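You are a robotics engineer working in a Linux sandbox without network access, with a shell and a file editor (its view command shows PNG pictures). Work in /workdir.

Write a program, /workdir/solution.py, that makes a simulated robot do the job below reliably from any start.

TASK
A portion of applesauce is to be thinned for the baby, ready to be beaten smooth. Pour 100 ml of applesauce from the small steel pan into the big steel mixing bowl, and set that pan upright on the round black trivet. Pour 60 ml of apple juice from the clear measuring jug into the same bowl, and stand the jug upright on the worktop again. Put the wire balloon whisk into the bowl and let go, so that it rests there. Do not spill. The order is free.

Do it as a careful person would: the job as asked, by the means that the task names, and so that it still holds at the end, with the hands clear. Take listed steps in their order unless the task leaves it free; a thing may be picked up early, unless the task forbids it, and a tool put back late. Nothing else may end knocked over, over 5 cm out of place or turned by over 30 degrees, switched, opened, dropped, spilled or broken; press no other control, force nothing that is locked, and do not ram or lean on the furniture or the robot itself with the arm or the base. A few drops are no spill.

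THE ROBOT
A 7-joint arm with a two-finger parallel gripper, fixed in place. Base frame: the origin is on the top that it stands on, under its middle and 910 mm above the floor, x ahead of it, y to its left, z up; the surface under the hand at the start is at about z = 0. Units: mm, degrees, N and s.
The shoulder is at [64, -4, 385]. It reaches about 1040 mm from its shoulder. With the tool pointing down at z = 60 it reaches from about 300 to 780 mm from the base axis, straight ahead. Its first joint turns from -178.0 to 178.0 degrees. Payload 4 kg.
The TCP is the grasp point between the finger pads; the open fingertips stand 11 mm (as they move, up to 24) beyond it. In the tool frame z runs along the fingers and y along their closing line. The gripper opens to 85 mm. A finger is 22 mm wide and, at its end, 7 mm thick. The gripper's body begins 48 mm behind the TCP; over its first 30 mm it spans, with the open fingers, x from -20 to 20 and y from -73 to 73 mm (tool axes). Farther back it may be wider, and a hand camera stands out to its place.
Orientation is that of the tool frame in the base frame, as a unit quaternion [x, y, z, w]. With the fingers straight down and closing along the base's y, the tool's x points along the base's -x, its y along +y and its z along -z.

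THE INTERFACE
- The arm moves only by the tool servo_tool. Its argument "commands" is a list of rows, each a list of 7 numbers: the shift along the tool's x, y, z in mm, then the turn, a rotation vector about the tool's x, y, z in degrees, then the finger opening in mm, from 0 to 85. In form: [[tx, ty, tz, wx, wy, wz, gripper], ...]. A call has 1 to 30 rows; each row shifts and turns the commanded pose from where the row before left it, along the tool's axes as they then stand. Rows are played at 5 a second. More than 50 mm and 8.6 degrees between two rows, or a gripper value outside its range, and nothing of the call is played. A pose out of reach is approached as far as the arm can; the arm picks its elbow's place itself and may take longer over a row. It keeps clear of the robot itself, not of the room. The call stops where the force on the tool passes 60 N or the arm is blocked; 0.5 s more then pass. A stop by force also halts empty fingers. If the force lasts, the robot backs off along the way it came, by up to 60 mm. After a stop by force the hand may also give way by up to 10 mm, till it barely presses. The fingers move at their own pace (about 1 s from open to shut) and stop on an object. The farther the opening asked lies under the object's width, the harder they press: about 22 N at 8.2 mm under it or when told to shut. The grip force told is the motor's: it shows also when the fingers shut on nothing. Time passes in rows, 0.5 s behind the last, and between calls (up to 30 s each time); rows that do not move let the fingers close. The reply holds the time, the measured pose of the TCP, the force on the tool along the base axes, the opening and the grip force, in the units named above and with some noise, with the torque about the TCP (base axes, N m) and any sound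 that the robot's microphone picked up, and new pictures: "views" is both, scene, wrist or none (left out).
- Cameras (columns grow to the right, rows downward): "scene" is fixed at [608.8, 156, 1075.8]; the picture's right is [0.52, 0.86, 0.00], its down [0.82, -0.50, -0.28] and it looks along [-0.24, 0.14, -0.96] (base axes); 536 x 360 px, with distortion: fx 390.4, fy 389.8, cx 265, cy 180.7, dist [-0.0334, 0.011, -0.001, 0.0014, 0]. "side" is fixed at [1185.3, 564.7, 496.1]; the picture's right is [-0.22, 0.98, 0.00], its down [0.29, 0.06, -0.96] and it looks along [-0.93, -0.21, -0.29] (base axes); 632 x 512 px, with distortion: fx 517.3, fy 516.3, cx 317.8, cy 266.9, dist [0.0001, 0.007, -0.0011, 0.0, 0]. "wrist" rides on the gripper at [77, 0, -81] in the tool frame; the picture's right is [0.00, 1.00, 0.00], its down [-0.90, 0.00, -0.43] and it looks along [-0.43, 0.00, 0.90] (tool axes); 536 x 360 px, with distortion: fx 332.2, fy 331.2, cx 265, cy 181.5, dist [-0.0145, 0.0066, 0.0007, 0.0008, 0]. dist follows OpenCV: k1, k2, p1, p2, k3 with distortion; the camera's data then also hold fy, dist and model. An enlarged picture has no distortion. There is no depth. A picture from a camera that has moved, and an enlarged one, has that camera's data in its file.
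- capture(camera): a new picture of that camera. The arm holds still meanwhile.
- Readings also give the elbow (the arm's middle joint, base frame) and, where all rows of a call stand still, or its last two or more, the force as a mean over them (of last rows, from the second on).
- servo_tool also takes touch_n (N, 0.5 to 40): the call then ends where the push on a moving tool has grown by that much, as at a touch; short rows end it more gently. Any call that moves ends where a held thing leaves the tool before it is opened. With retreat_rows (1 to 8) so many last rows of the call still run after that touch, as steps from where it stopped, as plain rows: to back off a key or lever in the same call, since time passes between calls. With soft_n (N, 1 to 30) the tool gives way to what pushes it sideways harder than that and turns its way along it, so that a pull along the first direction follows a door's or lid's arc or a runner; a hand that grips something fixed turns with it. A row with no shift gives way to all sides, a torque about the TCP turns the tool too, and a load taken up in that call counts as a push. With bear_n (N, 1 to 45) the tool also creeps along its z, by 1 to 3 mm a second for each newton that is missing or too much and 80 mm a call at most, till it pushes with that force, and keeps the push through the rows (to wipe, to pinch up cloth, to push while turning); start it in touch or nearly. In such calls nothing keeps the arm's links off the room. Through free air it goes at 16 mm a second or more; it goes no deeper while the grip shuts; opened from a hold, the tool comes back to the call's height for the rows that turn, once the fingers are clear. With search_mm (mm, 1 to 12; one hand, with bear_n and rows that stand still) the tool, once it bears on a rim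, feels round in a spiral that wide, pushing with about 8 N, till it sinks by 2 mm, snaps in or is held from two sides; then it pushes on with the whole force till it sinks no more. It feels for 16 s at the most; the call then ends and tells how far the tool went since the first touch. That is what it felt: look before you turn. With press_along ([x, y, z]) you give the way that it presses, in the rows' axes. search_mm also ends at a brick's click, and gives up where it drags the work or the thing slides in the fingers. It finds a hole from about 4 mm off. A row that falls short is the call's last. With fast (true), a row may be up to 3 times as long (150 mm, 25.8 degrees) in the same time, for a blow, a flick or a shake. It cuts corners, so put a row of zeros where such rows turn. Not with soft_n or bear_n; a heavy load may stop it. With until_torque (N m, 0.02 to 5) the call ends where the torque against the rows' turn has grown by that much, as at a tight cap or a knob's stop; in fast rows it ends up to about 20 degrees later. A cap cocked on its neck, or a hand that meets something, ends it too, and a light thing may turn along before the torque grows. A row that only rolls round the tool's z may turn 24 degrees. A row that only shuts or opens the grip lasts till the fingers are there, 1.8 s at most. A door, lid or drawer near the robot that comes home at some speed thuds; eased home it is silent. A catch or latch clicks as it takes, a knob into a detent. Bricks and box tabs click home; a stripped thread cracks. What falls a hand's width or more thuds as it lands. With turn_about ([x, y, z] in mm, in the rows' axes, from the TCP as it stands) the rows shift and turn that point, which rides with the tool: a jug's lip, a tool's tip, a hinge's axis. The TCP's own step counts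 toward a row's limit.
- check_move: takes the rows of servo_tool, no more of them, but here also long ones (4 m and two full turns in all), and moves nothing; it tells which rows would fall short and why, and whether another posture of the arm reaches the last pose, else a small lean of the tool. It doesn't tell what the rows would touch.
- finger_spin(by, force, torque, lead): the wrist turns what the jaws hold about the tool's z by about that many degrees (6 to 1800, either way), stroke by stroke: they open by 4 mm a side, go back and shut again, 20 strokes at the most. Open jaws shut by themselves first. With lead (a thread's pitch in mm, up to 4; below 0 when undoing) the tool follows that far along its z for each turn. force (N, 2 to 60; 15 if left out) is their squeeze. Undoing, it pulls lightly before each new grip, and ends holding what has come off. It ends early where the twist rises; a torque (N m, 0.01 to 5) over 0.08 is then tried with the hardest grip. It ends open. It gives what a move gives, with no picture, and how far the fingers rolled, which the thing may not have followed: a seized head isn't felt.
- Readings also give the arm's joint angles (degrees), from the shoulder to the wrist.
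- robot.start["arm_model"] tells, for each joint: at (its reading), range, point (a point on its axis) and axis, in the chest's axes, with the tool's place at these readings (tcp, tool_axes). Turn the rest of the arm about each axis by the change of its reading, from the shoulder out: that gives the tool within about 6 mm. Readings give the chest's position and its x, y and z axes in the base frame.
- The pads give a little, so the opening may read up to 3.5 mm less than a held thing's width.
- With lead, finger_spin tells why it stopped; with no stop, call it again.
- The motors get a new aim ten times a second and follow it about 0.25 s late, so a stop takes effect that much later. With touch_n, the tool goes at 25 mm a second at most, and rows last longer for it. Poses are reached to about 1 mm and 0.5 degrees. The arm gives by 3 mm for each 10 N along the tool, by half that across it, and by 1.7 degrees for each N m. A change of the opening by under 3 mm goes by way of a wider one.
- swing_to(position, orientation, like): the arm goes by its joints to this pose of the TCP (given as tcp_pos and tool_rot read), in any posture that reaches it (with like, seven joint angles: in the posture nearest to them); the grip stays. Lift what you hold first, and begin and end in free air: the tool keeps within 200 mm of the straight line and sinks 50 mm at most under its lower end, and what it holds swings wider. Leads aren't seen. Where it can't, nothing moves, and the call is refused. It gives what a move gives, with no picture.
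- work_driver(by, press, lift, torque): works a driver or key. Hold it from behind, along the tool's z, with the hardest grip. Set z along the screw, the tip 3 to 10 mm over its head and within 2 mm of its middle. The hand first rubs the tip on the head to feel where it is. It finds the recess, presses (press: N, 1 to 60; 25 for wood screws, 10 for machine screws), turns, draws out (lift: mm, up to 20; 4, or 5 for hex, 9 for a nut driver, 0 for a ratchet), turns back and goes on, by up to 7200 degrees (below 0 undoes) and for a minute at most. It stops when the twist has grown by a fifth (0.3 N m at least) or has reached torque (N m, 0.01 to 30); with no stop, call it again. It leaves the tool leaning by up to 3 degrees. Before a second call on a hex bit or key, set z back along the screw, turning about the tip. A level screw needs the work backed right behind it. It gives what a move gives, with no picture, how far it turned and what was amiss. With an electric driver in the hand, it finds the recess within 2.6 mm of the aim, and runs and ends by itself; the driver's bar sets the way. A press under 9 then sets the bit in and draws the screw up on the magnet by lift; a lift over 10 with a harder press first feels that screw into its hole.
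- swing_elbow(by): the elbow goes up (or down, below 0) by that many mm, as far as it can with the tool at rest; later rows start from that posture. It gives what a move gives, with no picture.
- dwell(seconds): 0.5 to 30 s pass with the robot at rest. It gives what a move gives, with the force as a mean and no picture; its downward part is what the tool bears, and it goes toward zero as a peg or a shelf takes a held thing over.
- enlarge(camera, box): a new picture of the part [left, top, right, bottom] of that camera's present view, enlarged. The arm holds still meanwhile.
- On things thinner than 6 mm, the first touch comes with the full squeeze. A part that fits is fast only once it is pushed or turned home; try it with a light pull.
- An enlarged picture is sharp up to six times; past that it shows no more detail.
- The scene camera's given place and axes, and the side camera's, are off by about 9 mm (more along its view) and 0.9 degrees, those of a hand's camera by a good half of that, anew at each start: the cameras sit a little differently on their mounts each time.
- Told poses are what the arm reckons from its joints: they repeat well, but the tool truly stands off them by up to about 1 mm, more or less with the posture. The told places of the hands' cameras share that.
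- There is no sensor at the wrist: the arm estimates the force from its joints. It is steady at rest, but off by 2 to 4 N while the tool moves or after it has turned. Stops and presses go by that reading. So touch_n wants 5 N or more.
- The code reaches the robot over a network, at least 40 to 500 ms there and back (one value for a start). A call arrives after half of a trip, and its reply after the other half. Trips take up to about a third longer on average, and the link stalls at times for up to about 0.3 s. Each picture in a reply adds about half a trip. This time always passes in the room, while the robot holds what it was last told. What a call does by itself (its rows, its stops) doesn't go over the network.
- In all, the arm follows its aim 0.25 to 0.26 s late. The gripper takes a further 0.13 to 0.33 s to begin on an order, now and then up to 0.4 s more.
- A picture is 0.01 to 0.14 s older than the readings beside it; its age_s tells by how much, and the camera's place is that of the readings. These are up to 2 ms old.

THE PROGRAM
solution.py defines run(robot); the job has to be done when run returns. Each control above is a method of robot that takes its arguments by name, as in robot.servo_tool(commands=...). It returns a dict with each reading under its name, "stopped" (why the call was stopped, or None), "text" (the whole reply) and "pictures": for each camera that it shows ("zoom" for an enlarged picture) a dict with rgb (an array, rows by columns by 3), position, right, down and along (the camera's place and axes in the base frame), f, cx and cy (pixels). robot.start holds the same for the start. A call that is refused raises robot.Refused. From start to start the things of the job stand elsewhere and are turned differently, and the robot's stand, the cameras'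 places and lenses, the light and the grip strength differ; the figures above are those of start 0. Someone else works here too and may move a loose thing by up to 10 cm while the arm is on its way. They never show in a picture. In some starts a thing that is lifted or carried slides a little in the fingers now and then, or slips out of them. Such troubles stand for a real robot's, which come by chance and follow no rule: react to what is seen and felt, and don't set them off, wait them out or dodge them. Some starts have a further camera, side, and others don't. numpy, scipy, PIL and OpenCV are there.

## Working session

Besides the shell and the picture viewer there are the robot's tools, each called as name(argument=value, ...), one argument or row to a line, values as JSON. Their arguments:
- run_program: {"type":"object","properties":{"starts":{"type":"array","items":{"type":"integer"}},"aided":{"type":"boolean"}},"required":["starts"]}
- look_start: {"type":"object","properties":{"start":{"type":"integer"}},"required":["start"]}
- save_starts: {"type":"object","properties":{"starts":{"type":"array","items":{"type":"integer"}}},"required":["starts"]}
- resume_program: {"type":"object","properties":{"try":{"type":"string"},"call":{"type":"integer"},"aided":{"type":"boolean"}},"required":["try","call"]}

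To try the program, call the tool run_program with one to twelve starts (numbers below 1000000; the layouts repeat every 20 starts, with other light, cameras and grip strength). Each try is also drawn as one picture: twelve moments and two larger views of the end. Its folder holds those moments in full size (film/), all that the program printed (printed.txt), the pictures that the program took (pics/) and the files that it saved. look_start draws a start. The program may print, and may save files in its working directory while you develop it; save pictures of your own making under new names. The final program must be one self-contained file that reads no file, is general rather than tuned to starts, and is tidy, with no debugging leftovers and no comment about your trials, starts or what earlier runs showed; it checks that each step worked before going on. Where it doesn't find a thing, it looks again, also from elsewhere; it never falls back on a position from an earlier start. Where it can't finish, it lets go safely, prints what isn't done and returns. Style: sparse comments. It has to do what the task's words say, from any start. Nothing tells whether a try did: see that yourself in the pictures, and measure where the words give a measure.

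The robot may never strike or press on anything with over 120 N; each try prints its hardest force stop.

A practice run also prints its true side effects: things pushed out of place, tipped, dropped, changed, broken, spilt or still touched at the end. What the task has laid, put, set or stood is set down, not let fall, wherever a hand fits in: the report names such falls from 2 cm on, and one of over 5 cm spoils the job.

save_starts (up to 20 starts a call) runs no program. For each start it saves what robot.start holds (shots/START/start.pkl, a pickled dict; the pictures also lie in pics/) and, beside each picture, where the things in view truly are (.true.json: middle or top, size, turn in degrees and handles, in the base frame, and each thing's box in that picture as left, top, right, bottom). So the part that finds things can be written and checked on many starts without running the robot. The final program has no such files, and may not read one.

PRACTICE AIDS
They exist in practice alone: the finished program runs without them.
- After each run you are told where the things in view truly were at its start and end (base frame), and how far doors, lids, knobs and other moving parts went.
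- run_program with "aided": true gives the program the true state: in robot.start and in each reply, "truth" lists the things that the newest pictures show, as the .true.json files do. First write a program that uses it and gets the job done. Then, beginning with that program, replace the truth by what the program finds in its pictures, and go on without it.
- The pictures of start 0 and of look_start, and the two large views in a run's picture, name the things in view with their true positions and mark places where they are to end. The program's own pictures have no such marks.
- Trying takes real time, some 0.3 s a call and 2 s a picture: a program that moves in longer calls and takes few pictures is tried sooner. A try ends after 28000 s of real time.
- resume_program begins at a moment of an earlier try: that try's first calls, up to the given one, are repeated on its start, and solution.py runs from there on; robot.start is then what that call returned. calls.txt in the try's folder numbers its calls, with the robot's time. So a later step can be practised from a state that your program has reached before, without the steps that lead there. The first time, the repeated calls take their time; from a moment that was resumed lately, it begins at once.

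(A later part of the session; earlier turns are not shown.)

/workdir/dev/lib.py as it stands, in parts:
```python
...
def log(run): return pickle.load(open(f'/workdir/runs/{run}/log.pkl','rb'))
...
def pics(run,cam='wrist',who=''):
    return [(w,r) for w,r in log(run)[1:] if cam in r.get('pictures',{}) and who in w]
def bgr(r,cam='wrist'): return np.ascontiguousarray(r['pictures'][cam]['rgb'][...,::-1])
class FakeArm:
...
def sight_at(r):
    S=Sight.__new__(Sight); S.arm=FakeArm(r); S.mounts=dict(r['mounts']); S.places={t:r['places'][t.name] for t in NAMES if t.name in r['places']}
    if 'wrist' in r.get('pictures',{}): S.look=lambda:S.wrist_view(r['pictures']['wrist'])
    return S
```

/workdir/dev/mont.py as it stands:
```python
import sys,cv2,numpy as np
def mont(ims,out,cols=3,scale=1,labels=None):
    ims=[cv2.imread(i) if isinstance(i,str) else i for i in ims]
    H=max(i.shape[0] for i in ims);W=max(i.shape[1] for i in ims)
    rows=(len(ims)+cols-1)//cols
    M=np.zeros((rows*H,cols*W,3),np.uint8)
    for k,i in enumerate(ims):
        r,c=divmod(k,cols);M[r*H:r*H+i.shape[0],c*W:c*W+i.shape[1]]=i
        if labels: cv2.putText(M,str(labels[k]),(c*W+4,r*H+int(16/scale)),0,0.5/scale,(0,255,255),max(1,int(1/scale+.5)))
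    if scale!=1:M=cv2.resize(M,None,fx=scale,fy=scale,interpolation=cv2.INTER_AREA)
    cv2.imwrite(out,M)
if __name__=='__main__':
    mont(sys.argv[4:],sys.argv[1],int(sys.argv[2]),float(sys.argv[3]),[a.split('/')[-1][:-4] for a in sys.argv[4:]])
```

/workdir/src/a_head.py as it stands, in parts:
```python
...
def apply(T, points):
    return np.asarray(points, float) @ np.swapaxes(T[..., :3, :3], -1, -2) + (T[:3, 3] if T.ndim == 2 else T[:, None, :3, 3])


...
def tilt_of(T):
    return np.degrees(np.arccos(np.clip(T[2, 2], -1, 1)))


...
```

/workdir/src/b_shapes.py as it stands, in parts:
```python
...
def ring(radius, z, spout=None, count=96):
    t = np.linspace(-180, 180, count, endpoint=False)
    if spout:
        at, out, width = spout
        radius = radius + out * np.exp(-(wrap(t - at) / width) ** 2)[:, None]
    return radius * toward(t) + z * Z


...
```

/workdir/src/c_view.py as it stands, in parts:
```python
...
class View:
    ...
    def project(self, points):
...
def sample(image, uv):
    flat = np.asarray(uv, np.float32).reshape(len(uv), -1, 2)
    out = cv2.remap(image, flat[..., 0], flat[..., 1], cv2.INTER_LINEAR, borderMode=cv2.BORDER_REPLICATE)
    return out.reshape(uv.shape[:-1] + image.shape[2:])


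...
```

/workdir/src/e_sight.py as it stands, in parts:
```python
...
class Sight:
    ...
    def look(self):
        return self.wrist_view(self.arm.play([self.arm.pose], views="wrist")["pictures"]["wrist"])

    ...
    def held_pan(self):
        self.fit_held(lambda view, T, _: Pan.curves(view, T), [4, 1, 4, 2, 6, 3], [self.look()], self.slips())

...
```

run_program(
  starts=[102,103,105,108,109,110,112,114,115,117,118,119],
  aided=true,
)

```text
start 102: the program ran to its end; ended at 379 s after 166 calls; force stops 0; side effects: none; picture: runs/017_start102/film.png
truly, at the start (base frame, mm): milk pan middle [406.0, -24.0, 49.0], turned -103.0 degrees; steel mixing bowl middle [310.0, 390.0, 63.0], turned -90.0 degrees; trivet top [130.0, 610.0, 18.0], turned -90.0 degrees; measuring jug middle [407.0, 702.0, 73.0], turned -22.0 degrees; main worktop top [110.0, 114.0, 0.0], turned -90.0 degrees; whisk middle [510.0, 420.0, 27.0], turned -90.0 degrees; potato masher middle [-76.0, 500.0, 29.0], turned -90.0 degrees; hand blender middle [-9.0, 279.0, 30.0], turned 112.0 degrees; blender button middle [-130.0, 231.0, 58.0], slid to -0.0 (shut 0.0, open 3.0); blender rotor middle [157.0, 346.0, 32.0], turned to 0.0 degrees (shut 0.0, open 360.0); trivet middle [130.0, 610.0, 9.0], turned -90.0 degrees
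truly, at the end (base frame, mm): milk pan middle [117.0, 539.0, 67.0], turned -100.0 degrees; steel mixing bowl middle [310.0, 390.0, 63.0], turned -90.0 degrees; trivet top [130.0, 610.0, 18.0], turned -90.0 degrees; measuring jug middle [371.0, 597.0, 73.0], turned -48.0 degrees; main worktop top [110.0, 114.0, 0.0], turned -90.0 degrees; whisk middle [340.0, 435.0, 98.0], turned -122.0 degrees; blender rotor middle [157.0, 346.0, 32.0], turned to 0.0 degrees (shut 0.0, open 360.0)
truly, parts that move: blender button slides from 0 (shut) to 3 (open) mm: -0 at the start, -0 to -0 on the way, -0 at the end; blender rotor turns from 0 (shut) to 360 (open) degrees: 0 at the start, 0 to 0 on the way, 0 at the end; front right burner knob turns from 0 (shut) to 245 (open) degrees: 230 at the start, 230 to 230 on the way, 230 at the end; back right burner knob turns from 0 (shut) to 245 (open) degrees: 0 at the start, 0 to 0 on the way, 0 at the end; dial turns from 0 (shut) to 355 (open) degrees: 0 at the start, 0 to 0 on the way, 0 at the end
applesauce in the bowl: 83 ml
applesauce in the bowl: 72 ml
applesauce in the bowl: 123 ml
apple juice in the bowl: 40 ml
apple juice in the bowl: 58 ml
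end 166 379.1

start 103: the program ran to its end; ended at 421 s after 164 calls; force stops 0; side effects: none; picture: runs/017_start103/film.png
truly, at the start (base frame, mm): milk pan middle [457.0, -24.0, 49.0], turned -49.0 degrees; steel mixing bowl middle [310.0, 390.0, 63.0], turned -90.0 degrees; trivet top [130.0, 610.0, 18.0], turned -90.0 degrees; measuring jug middle [377.0, 716.0, 73.0], turned 4.0 degrees; main worktop top [110.0, 114.0, 0.0], turned -90.0 degrees; whisk middle [510.0, 420.0, 27.0], turned -90.0 degrees; blender plug middle [220.0, 53.0, 69.0], turned 180.0 degrees
truly, at the end (base frame, mm): milk pan middle [110.0, 538.0, 67.0], turned -103.0 degrees; steel mixing bowl middle [310.0, 390.0, 63.0], turned -90.0 degrees; trivet top [130.0, 610.0, 18.0], turned -90.0 degrees; measuring jug middle [339.0, 602.0, 73.0], turned -48.0 degrees; main worktop top [110.0, 114.0, 0.0], turned -90.0 degrees; whisk middle [326.0, 441.0, 97.0], turned -108.0 degrees; trivet middle [130.0, 610.0, 9.0], turned -90.0 degrees
truly, parts that move: front right burner knob turns from 0 (shut) to 245 (open) degrees: 230 at the start, 230 to 230 on the way, 230 at the end; blender button slides from 0 (shut) to 3 (open) mm: -0 at the start, -0 to -0 on the way, -0 at the end; dial turns from 0 (shut) to 355 (open) degrees: 0 at the start, 0 to 0 on the way, 0 at the end; back right burner knob turns from 0 (shut) to 245 (open) degrees: 0 at the start, 0 to 0 on the way, 0 at the end; blender rotor turns from 0 (shut) to 360 (open) degrees: 0 at the start, 0 to 0 on the way, 0 at the end
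applesauce in the bowl: 88 ml
applesauce: the pan needs a fresh grip
applesauce: the arm finds no clear way
applesauce: the arm finds no clear way
applesauce: the arm finds no clear way
applesauce: the arm finds no clear way
applesauce: the arm finds no clear way
applesauce: the arm finds no clear way
Not done: applesauce
apple juice in the bowl: 53 ml
apple juice in the bowl: 64 ml
end 164 420.8

start 105: the program ran to its end; ended at 340 s after 140 calls; force stops 0; side effects: none; picture: runs/017_start105/film.png
truly, at the start (base frame, mm): milk pan middle [457.0, 87.0, 49.0], turned -35.0 degrees; steel mixing bowl middle [310.0, 390.0, 63.0], turned -90.0 degrees; trivet top [130.0, 610.0, 18.0], turned -90.0 degrees; measuring jug middle [487.0, 684.0, 73.0], turned 61.0 degrees; main worktop top [110.0, 114.0, 0.0], turned -90.0 degrees; whisk middle [510.0, 420.0, 27.0], turned -90.0 degrees; blender plug middle [220.0, 53.0, 69.0], turned 180.0 degrees
truly, at the end (base frame, mm): milk pan middle [113.0, 537.0, 67.0], turned -101.0 degrees; steel mixing bowl middle [310.0, 390.0, 63.0], turned -90.0 degrees; trivet top [130.0, 610.0, 18.0], turned -90.0 degrees; measuring jug middle [376.0, 602.0, 73.0], turned 168.0 degrees; main worktop top [110.0, 114.0, 0.0], turned -90.0 degrees; whisk middle [327.0, 441.0, 98.0], turned -107.0 degrees; trivet middle [130.0, 610.0, 9.0], turned -90.0 degrees
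truly, parts that move: front right burner knob turns from 0 (shut) to 245 (open) degrees: 230 at the start, 230 to 230 on the way, 230 at the end; blender rotor turns from 0 (shut) to 360 (open) degrees: 0 at the start, 0 to 0 on the way, 0 at the end; blender button slides from 0 (shut) to 3 (open) mm: -0 at the start, -0 to -0 on the way, -0 at the end; back right burner knob turns from 0 (shut) to 245 (open) degrees: 0 at the start, 0 to 0 on the way, 0 at the end
applesauce in the bowl: 96 ml
apple juice in the bowl: 44 ml
apple juice in the bowl: 59 ml
end 140 340.1

start 108: the program ran to its end; ended at 424 s after 171 calls; force stops 0; side effects: none; picture: runs/017_start108/film.png
truly, at the start (base frame, mm): milk pan middle [433.0, 136.0, 49.0], turned 155.0 degrees; steel mixing bowl middle [310.0, 440.0, 63.0], turned -90.0 degrees; trivet top [130.0, 660.0, 18.0], turned -90.0 degrees; measuring jug middle [504.0, 772.0, 73.0], turned -2.0 degrees; main worktop top [110.0, 164.0, 0.0], turned -90.0 degrees; whisk middle [510.0, 470.0, 27.0], turned -90.0 degrees; blender plug middle [220.0, 103.0, 69.0], turned 180.0 degrees
truly, at the end (base frame, mm): milk pan middle [112.0, 590.0, 67.0], turned -103.0 degrees; steel mixing bowl middle [310.0, 440.0, 63.0], turned -90.0 degrees; trivet top [130.0, 660.0, 18.0], turned -90.0 degrees; measuring jug middle [383.0, 642.0, 73.0], turned -48.0 degrees; main worktop top [110.0, 164.0, 0.0], turned -90.0 degrees; whisk middle [338.0, 486.0, 98.0], turned -121.0 degrees; trivet middle [130.0, 660.0, 9.0], turned -90.0 degrees
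truly, parts that move: front right burner knob turns from 0 (shut) to 245 (open) degrees: 230 at the start, 230 to 230 on the way, 230 at the end; back right burner knob turns from 0 (shut) to 245 (open) degrees: 0 at the start, 0 to 0 on the way, 0 at the end; blender button slides from 0 (shut) to 3 (open) mm: -0 at the start, -0 to -0 on the way, -0 at the end; dial turns from 0 (shut) to 355 (open) degrees: 0 at the start, 0 to 0 on the way, 0 at the end
applesauce in the bowl: 94 ml
applesauce in the bowl: 98 ml
apple juice in the bowl: 37 ml
apple juice in the bowl: 58 ml
end 171 424.0

start 109: the program ran to its end; ended at 492 s after 176 calls; force stops 0; side effects: none; picture: runs/017_start109/film.png
truly, at the start (base frame, mm): milk pan middle [474.0, 58.0, 49.0], turned 79.0 degrees; steel mixing bowl middle [310.0, 390.0, 63.0], turned -90.0 degrees; trivet top [130.0, 610.0, 18.0], turned -90.0 degrees; measuring jug middle [472.0, 726.0, 73.0], turned -62.0 degrees; main worktop top [110.0, 114.0, 0.0], turned -90.0 degrees; whisk middle [510.0, 420.0, 27.0], turned -90.0 degrees; blender plug middle [220.0, 53.0, 69.0], turned 180.0 degrees
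truly, at the end (base frame, mm): milk pan middle [116.0, 539.0, 67.0], turned -100.0 degrees; steel mixing bowl middle [310.0, 390.0, 63.0], turned -90.0 degrees; trivet top [130.0, 610.0, 18.0], turned -90.0 degrees; measuring jug middle [369.0, 596.0, 73.0], turned -48.0 degrees; main worktop top [110.0, 114.0, 0.0], turned -90.0 degrees; whisk middle [338.0, 436.0, 98.0], turned -122.0 degrees
truly, parts that move: front right burner knob turns from 0 (shut) to 245 (open) degrees: 230 at the start, 230 to 230 on the way, 230 at the end; back right burner knob turns from 0 (shut) to 245 (open) degrees: 0 at the start, 0 to 0 on the way, 0 at the end; blender rotor turns from 0 (shut) to 360 (open) degrees: 0 at the start, 0 to 0 on the way, 0 at the end; blender button slides from 0 (shut) to 3 (open) mm: -0 at the start, -0 to -0 on the way, -0 at the end; dial turns from 0 (shut) to 355 (open) degrees: 0 at the start, 0 to 0 on the way, 0 at the end
applesauce in the bowl: 85 ml
applesauce in the bowl: 73 ml
applesauce in the bowl: 122 ml
apple juice in the bowl: 59 ml
end 176 491.4

start 110: the program ran to its end; ended at 457 s after 195 calls; force stops 0; side effects: none; picture: runs/017_start110/film.png
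truly, at the start (base frame, mm): milk pan middle [430.0, 139.0, 49.0], turned -10.0 degrees; steel mixing bowl middle [310.0, 390.0, 63.0], turned -90.0 degrees; trivet top [130.0, 610.0, 18.0], turned -90.0 degrees; measuring jug middle [380.0, 715.0, 73.0], turned 46.0 degrees; main worktop top [110.0, 114.0, 0.0], turned -90.0 degrees; whisk middle [514.0, 436.0, 27.0], turned -78.0 degrees
truly, at the end (base frame, mm): milk pan middle [110.0, 537.0, 67.0], turned -105.0 degrees; steel mixing bowl middle [310.0, 390.0, 63.0], turned -90.0 degrees; trivet top [130.0, 610.0, 18.0], turned -90.0 degrees; measuring jug middle [349.0, 600.0, 73.0], turned -48.0 degrees; main worktop top [110.0, 114.0, 0.0], turned -90.0 degrees; whisk middle [339.0, 435.0, 98.0], turned -121.0 degrees
truly, parts that move: front right burner knob turns from 0 (shut) to 245 (open) degrees: 230 at the start, 230 to 230 on the way, 230 at the end; back right burner knob turns from 0 (shut) to 245 (open) degrees: 0 at the start, 0 to 0 on the way, 0 at the end; blender button slides from 0 (shut) to 3 (open) mm: -0 at the start, -0 to -0 on the way, -0 at the end; blender rotor turns from 0 (shut) to 360 (open) degrees: 0 at the start, 0 to 0 on the way, 0 at the end
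applesauce in the bowl: 85 ml
applesauce in the bowl: 74 ml
applesauce in the bowl: 66 ml
applesauce: the pan needs a fresh grip
applesauce: the arm finds no clear way
applesauce: the arm finds no clear way
applesauce: the arm finds no clear way
applesauce: the arm finds no clear way
applesauce: the arm finds no clear way
applesauce: the arm finds no clear way
Not done: applesauce
apple juice in the bowl: 39 ml
apple juice in the bowl: 57 ml
apple juice in the bowl: 60 ml
end 195 456.5

start 112: the program ran to its end; ended at 375 s after 155 calls; force stops 0; side effects: none; picture: runs/017_start112/film.png
truly, at the start (base frame, mm): milk pan middle [452.0, 88.0, 49.0], turned -39.0 degrees; steel mixing bowl middle [310.0, 440.0, 63.0], turned -90.0 degrees; trivet top [130.0, 660.0, 18.0], turned -90.0 degrees; measuring jug middle [395.0, 745.0, 73.0], turned 36.0 degrees; main worktop top [110.0, 164.0, 0.0], turned -90.0 degrees; whisk middle [510.0, 470.0, 27.0], turned -90.0 degrees; blender plug middle [220.0, 103.0, 69.0], turned 180.0 degrees
truly, at the end (base frame, mm): milk pan middle [115.0, 586.0, 67.0], turned -100.0 degrees; steel mixing bowl middle [310.0, 440.0, 63.0], turned -90.0 degrees; trivet top [130.0, 660.0, 18.0], turned -90.0 degrees; measuring jug middle [352.0, 643.0, 73.0], turned -48.0 degrees; main worktop top [110.0, 164.0, 0.0], turned -90.0 degrees; whisk middle [324.0, 491.0, 98.0], turned -105.0 degrees; trivet middle [130.0, 660.0, 9.0], turned -90.0 degrees
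truly, parts that move: front right burner knob turns from 0 (shut) to 245 (open) degrees: 230 at the start, 230 to 230 on the way, 230 at the end; blender button slides from 0 (shut) to 3 (open) mm: -0 at the start, -0 to -0 on the way, -0 at the end; blender rotor turns from 0 (shut) to 360 (open) degrees: 0 at the start, 0 to 0 on the way, 0 at the end; dial turns from 0 (shut) to 355 (open) degrees: 0 at the start, 0 to 0 on the way, 0 at the end; back right burner knob turns from 0 (shut) to 245 (open) degrees: 0 at the start, 0 to 0 on the way, 0 at the end
applesauce in the bowl: 94 ml
applesauce in the bowl: 104 ml
apple juice in the bowl: 39 ml
apple juice in the bowl: 58 ml
end 155 375.0

start 114: the program ran to its end; ended at 428 s after 184 calls; force stops 0; side effects: none; picture: runs/017_start114/film.png
truly, at the start (base frame, mm): milk pan middle [424.0, -30.0, 49.0], turned -67.0 degrees; steel mixing bowl middle [310.0, 390.0, 63.0], turned -90.0 degrees; trivet top [130.0, 610.0, 18.0], turned -90.0 degrees; measuring jug middle [441.0, 726.0, 73.0], turned 76.0 degrees; main worktop top [110.0, 114.0, 0.0], turned -90.0 degrees; whisk middle [510.0, 420.0, 27.0], turned -90.0 degrees
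truly, at the end (base frame, mm): milk pan middle [112.0, 537.0, 67.0], turned -103.0 degrees; steel mixing bowl middle [310.0, 390.0, 63.0], turned -90.0 degrees; trivet top [130.0, 610.0, 18.0], turned -90.0 degrees; measuring jug middle [332.0, 608.0, 73.0], turned 168.0 degrees; main worktop top [110.0, 114.0, 0.0], turned -90.0 degrees; whisk middle [338.0, 435.0, 98.0], turned -121.0 degrees
truly, parts that move: front right burner knob turns from 0 (shut) to 245 (open) degrees: 230 at the start, 230 to 230 on the way, 230 at the end; blender button slides from 0 (shut) to 3 (open) mm: -0 at the start, -0 to -0 on the way, -0 at the end; dial turns from 0 (shut) to 355 (open) degrees: 0 at the start, 0 to 0 on the way, 0 at the end; back right burner knob turns from 0 (shut) to 245 (open) degrees: 0 at the start, 0 to 0 on the way, 0 at the end; blender rotor turns from 0 (shut) to 360 (open) degrees: 0 at the start, 0 to 0 on the way, 0 at the end
applesauce in the bowl: 84 ml
applesauce in the bowl: 74 ml
applesauce in the bowl: 61 ml
applesauce in the bowl: 151 ml
apple juice in the bowl: 35 ml
apple juice in the bowl: 51 ml
apple juice in the bowl: 59 ml
end 184 428.0

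start 115: the program ran to its end; ended at 705 s after 235 calls; force stops 0; side effects: none; picture: runs/017_start115/film.png
truly, at the start (base frame, mm): milk pan middle [477.0, 3.0, 49.0], turned -101.0 degrees; steel mixing bowl middle [310.0, 390.0, 63.0], turned -90.0 degrees; trivet top [130.0, 610.0, 18.0], turned -90.0 degrees; measuring jug middle [379.0, 703.0, 73.0], turned 156.0 degrees; main worktop top [110.0, 114.0, 0.0], turned -90.0 degrees; whisk middle [544.0, 502.0, 27.0], turned -90.0 degrees
truly, at the end (base frame, mm): milk pan middle [112.0, 540.0, 67.0], turned -101.0 degrees; steel mixing bowl middle [310.0, 390.0, 63.0], turned -90.0 degrees; trivet top [130.0, 610.0, 18.0], turned -90.0 degrees; measuring jug middle [376.0, 594.0, 73.0], turned -60.0 degrees; main worktop top [110.0, 114.0, 0.0], turned -90.0 degrees; whisk middle [544.0, 502.0, 27.0], turned -90.0 degrees; blender rotor middle [157.0, 346.0, 32.0], turned to 0.0 degrees (shut 0.0, open 360.0)
truly, parts that move: blender rotor turns from 0 (shut) to 360 (open) degrees: 0 at the start, 0 to 0 on the way, 0 at the end; front right burner knob turns from 0 (shut) to 245 (open) degrees: 230 at the start, 230 to 230 on the way, 230 at the end; blender button slides from 0 (shut) to 3 (open) mm: -0 at the start, -0 to -0 on the way, -0 at the end; dial turns from 0 (shut) to 355 (open) degrees: 0 at the start, 0 to 0 on the way, 0 at the end; back right burner knob turns from 0 (shut) to 245 (open) degrees: 0 at the start, 0 to 0 on the way, 0 at the end
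applesauce in the bowl: 93 ml
applesauce: the pan needs a fresh grip
applesauce: the arm finds no clear way
applesauce: the arm finds no clear way
applesauce: the arm finds no clear way
applesauce: the arm finds no clear way
applesauce: the arm finds no clear way
applesauce: the arm finds no clear way
Not done: applesauce
apple juice in the bowl: 47 ml
apple juice in the bowl: 57 ml
whisk: the whisk is no longer where it was
whisk: the whisk is no longer where it was
whisk: the whisk is no longer where it was
whisk: the whisk is no longer where it was
whisk: the whisk is no longer where it was
whisk: the whisk is no longer where it was
whisk: the whisk is no longer where it was
Not done: whisk
end 235 704.4

start 117: the program ran to its end; ended at 395 s after 158 calls; force stops 0; side effects: none; picture: runs/017_start117/film.png
truly, at the start (base frame, mm): milk pan middle [424.0, 56.0, 49.0], turned -95.0 degrees; steel mixing bowl middle [310.0, 390.0, 63.0], turned -90.0 degrees; trivet top [130.0, 610.0, 18.0], turned -90.0 degrees; measuring jug middle [414.0, 692.0, 73.0], turned 56.0 degrees; main worktop top [110.0, 114.0, 0.0], turned -90.0 degrees; whisk middle [510.0, 420.0, 27.0], turned -90.0 degrees; blender rotor middle [157.0, 346.0, 32.0], turned to 0.0 degrees (shut 0.0, open 360.0); trivet middle [130.0, 610.0, 9.0], turned -90.0 degrees
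truly, at the end (base frame, mm): milk pan middle [110.0, 539.0, 67.0], turned -103.0 degrees; steel mixing bowl middle [310.0, 390.0, 63.0], turned -90.0 degrees; trivet top [130.0, 610.0, 18.0], turned -90.0 degrees; measuring jug middle [371.0, 591.0, 73.0], turned -48.0 degrees; main worktop top [110.0, 114.0, 0.0], turned -90.0 degrees; whisk middle [327.0, 441.0, 98.0], turned -107.0 degrees; blender rotor middle [157.0, 346.0, 32.0], turned to 0.0 degrees (shut 0.0, open 360.0); trivet middle [130.0, 610.0, 9.0], turned -90.0 degrees
truly, parts that move: blender rotor turns from 0 (shut) to 360 (open) degrees: 0 at the start, 0 to 0 on the way, 0 at the end; front right burner knob turns from 0 (shut) to 245 (open) degrees: 230 at the start, 230 to 230 on the way, 230 at the end; back right burner knob turns from 0 (shut) to 245 (open) degrees: 0 at the start, 0 to 0 on the way, 0 at the end; blender button slides from 0 (shut) to 3 (open) mm: -0 at the start, -0 to -0 on the way, -0 at the end; dial turns from 0 (shut) to 355 (open) degrees: 0 at the start, 0 to 0 on the way, 0 at the end
applesauce in the bowl: 95 ml
applesauce in the bowl: 100 ml
apple juice in the bowl: 45 ml
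apple juice in the bowl: 55 ml
apple juice in the bowl: 63 ml
end 158 394.7

start 118: the program ran to its end; ended at 463 s after 193 calls; force stops 0; side effects: none; picture: runs/017_start118/film.png
truly, at the start (base frame, mm): milk pan middle [398.0, 28.0, 49.0], turned -70.0 degrees; steel mixing bowl middle [310.0, 390.0, 63.0], turned -90.0 degrees; trivet top [130.0, 610.0, 18.0], turned -90.0 degrees; measuring jug middle [422.0, 709.0, 73.0], turned -24.0 degrees; main worktop top [110.0, 114.0, 0.0], turned -90.0 degrees; whisk middle [510.0, 420.0, 27.0], turned -90.0 degrees
truly, at the end (base frame, mm): milk pan middle [114.0, 536.0, 67.0], turned -100.0 degrees; steel mixing bowl middle [310.0, 390.0, 63.0], turned -90.0 degrees; trivet top [130.0, 610.0, 18.0], turned -90.0 degrees; measuring jug middle [344.0, 603.0, 73.0], turned -48.0 degrees; main worktop top [110.0, 114.0, 0.0], turned -90.0 degrees; whisk middle [339.0, 435.0, 98.0], turned -121.0 degrees
truly, parts that move: front right burner knob turns from 0 (shut) to 245 (open) degrees: 230 at the start, 230 to 230 on the way, 230 at the end; blender button slides from 0 (shut) to 3 (open) mm: -0 at the start, -0 to -0 on the way, -0 at the end; dial turns from 0 (shut) to 355 (open) degrees: 0 at the start, 0 to 0 on the way, 0 at the end; back right burner knob turns from 0 (shut) to 245 (open) degrees: 0 at the start, 0 to 0 on the way, 0 at the end; blender rotor turns from 0 (shut) to 360 (open) degrees: 0 at the start, 0 to 0 on the way, 0 at the end
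applesauce in the bowl: 92 ml
applesauce in the bowl: 82 ml
applesauce in the bowl: 50 ml
applesauce in the bowl: 142 ml
apple juice in the bowl: 37 ml
apple juice in the bowl: 56 ml
apple juice in the bowl: 63 ml
whisk: the whisk is no longer where it was
end 193 463.1

start 119: the program ran to its end; ended at 422 s after 170 calls; force stops 0; side effects: none; picture: runs/017_start119/film.png
truly, at the start (base frame, mm): milk pan middle [406.0, 128.0, 49.0], turned -65.0 degrees; steel mixing bowl middle [310.0, 440.0, 63.0], turned -90.0 degrees; trivet top [130.0, 660.0, 18.0], turned -90.0 degrees; measuring jug middle [374.0, 768.0, 73.0], turned 164.0 degrees; main worktop top [110.0, 164.0, 0.0], turned -90.0 degrees; whisk middle [510.0, 470.0, 27.0], turned -90.0 degrees; blender plug middle [220.0, 103.0, 69.0], turned 180.0 degrees; blender rotor middle [157.0, 396.0, 32.0], turned to 0.0 degrees (shut 0.0, open 360.0)
truly, at the end (base frame, mm): milk pan middle [115.0, 587.0, 67.0], turned -100.0 degrees; steel mixing bowl middle [310.0, 440.0, 63.0], turned -90.0 degrees; trivet top [130.0, 660.0, 18.0], turned -90.0 degrees; measuring jug middle [328.0, 649.0, 73.0], turned -48.0 degrees; main worktop top [110.0, 164.0, 0.0], turned -90.0 degrees; whisk middle [344.0, 484.0, 96.0], turned -125.0 degrees; blender rotor middle [157.0, 396.0, 32.0], turned to 0.0 degrees (shut 0.0, open 360.0); trivet middle [130.0, 660.0, 9.0], turned -90.0 degrees
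truly, parts that move: blender rotor turns from 0 (shut) to 360 (open) degrees: 0 at the start, 0 to 0 on the way, 0 at the end; front right burner knob turns from 0 (shut) to 245 (open) degrees: 230 at the start, 230 to 230 on the way, 230 at the end; blender button slides from 0 (shut) to 3 (open) mm: -0 at the start, -0 to -0 on the way, -0 at the end; dial turns from 0 (shut) to 355 (open) degrees: 0 at the start, 0 to 0 on the way, 0 at the end; back right burner knob turns from 0 (shut) to 245 (open) degrees: 0 at the start, 0 to 0 on the way, 0 at the end
applesauce in the bowl: 83 ml
applesauce in the bowl: 112 ml
apple juice in the bowl: 48 ml
apple juice in the bowl: 58 ml
whisk: the whisk slipped out of the fingers
end 170 422.3
```

```bash
cd /workdir/dev; python3 - <<'E'
from lib import *
ims=[];lab=[]
for s in (114,118,102,119,110,117,108):
    run=f'017_start{s}';L=log(run)
    for w,r in pics(run,'zoom','sauce_in'):
        q=L[r['n']-5][1]; tl=[t.get('tilt',0) for t in q.get('truth',[]) if 'pan' in t['name']]
        ims.append(bgr(r,'zoom')[20:330,90:430]); lab.append(f"{s}#{r['n']} {tilt_of(FakeArm(q).pose):.1f} {tl}")
mont(ims,'../tmp/a.png',4,0.9,lab)
E
```

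```text
(no output)
```

View /workdir/tmp/a.png

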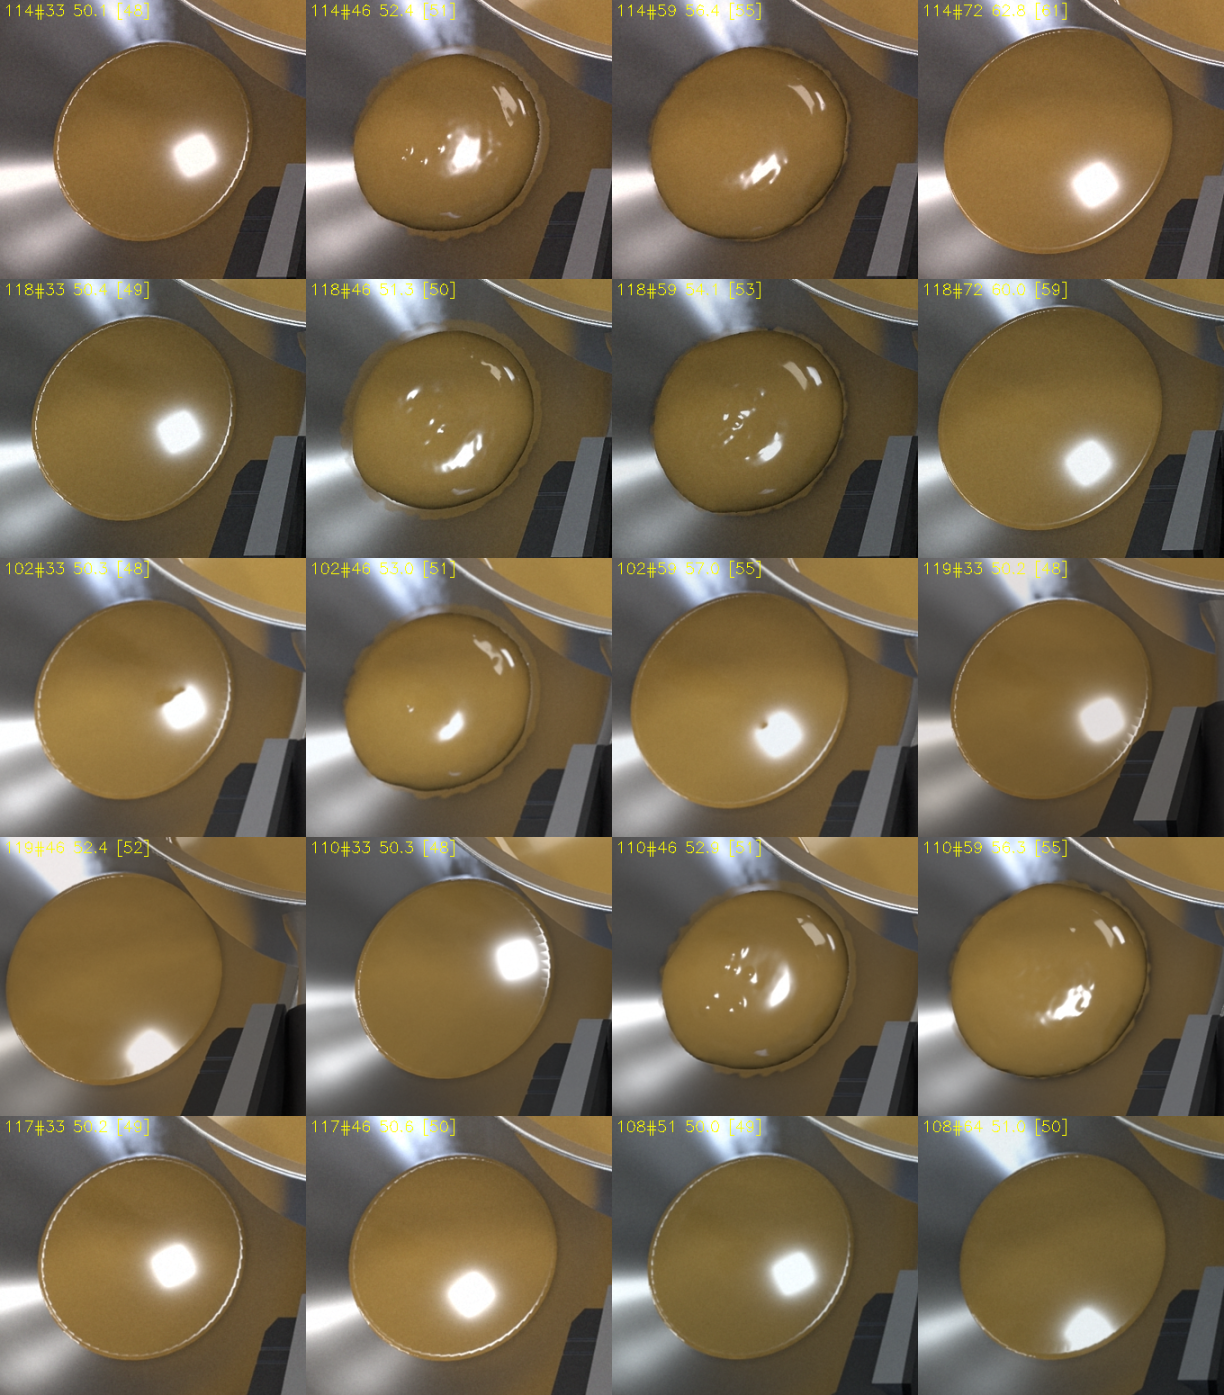

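```bash
cd /workdir/dev; cat > t14.py <<'E'
from lib import *
ims=[];lab=[]
for s in (114,118,110,117):
    run=f'017_start{s}';L=log(run)
    P=[(w,r) for w,r in pics(run,who='held_pan') if 'lift' in w or 'pour_sauce>check' in w][:4]
    for w,r in P:
        S=sight_at(r); v=S.look(); S.held_pan(); T=S.arm.pose
        zs=np.arange(35,0,-.2)
        im=sample(v.rgb,v.project(apply(T,[np.roll(ring(63.3,z,count=300),150,0) for z in zs])))
        ims.append((im[...,::-1]*1.5).clip(0,255).astype(np.uint8)); lab.append(f"{s}#{r['n']}")
mont(ims,'../tmp/a.png',4,1,lab)
ims=[bgr(r) for w,r in pics('017_start114',who='sauce_bout')]
mont(ims,'../tmp/b.png',2,.9)
E
python3 t14.py
```

```text
(no output)
```

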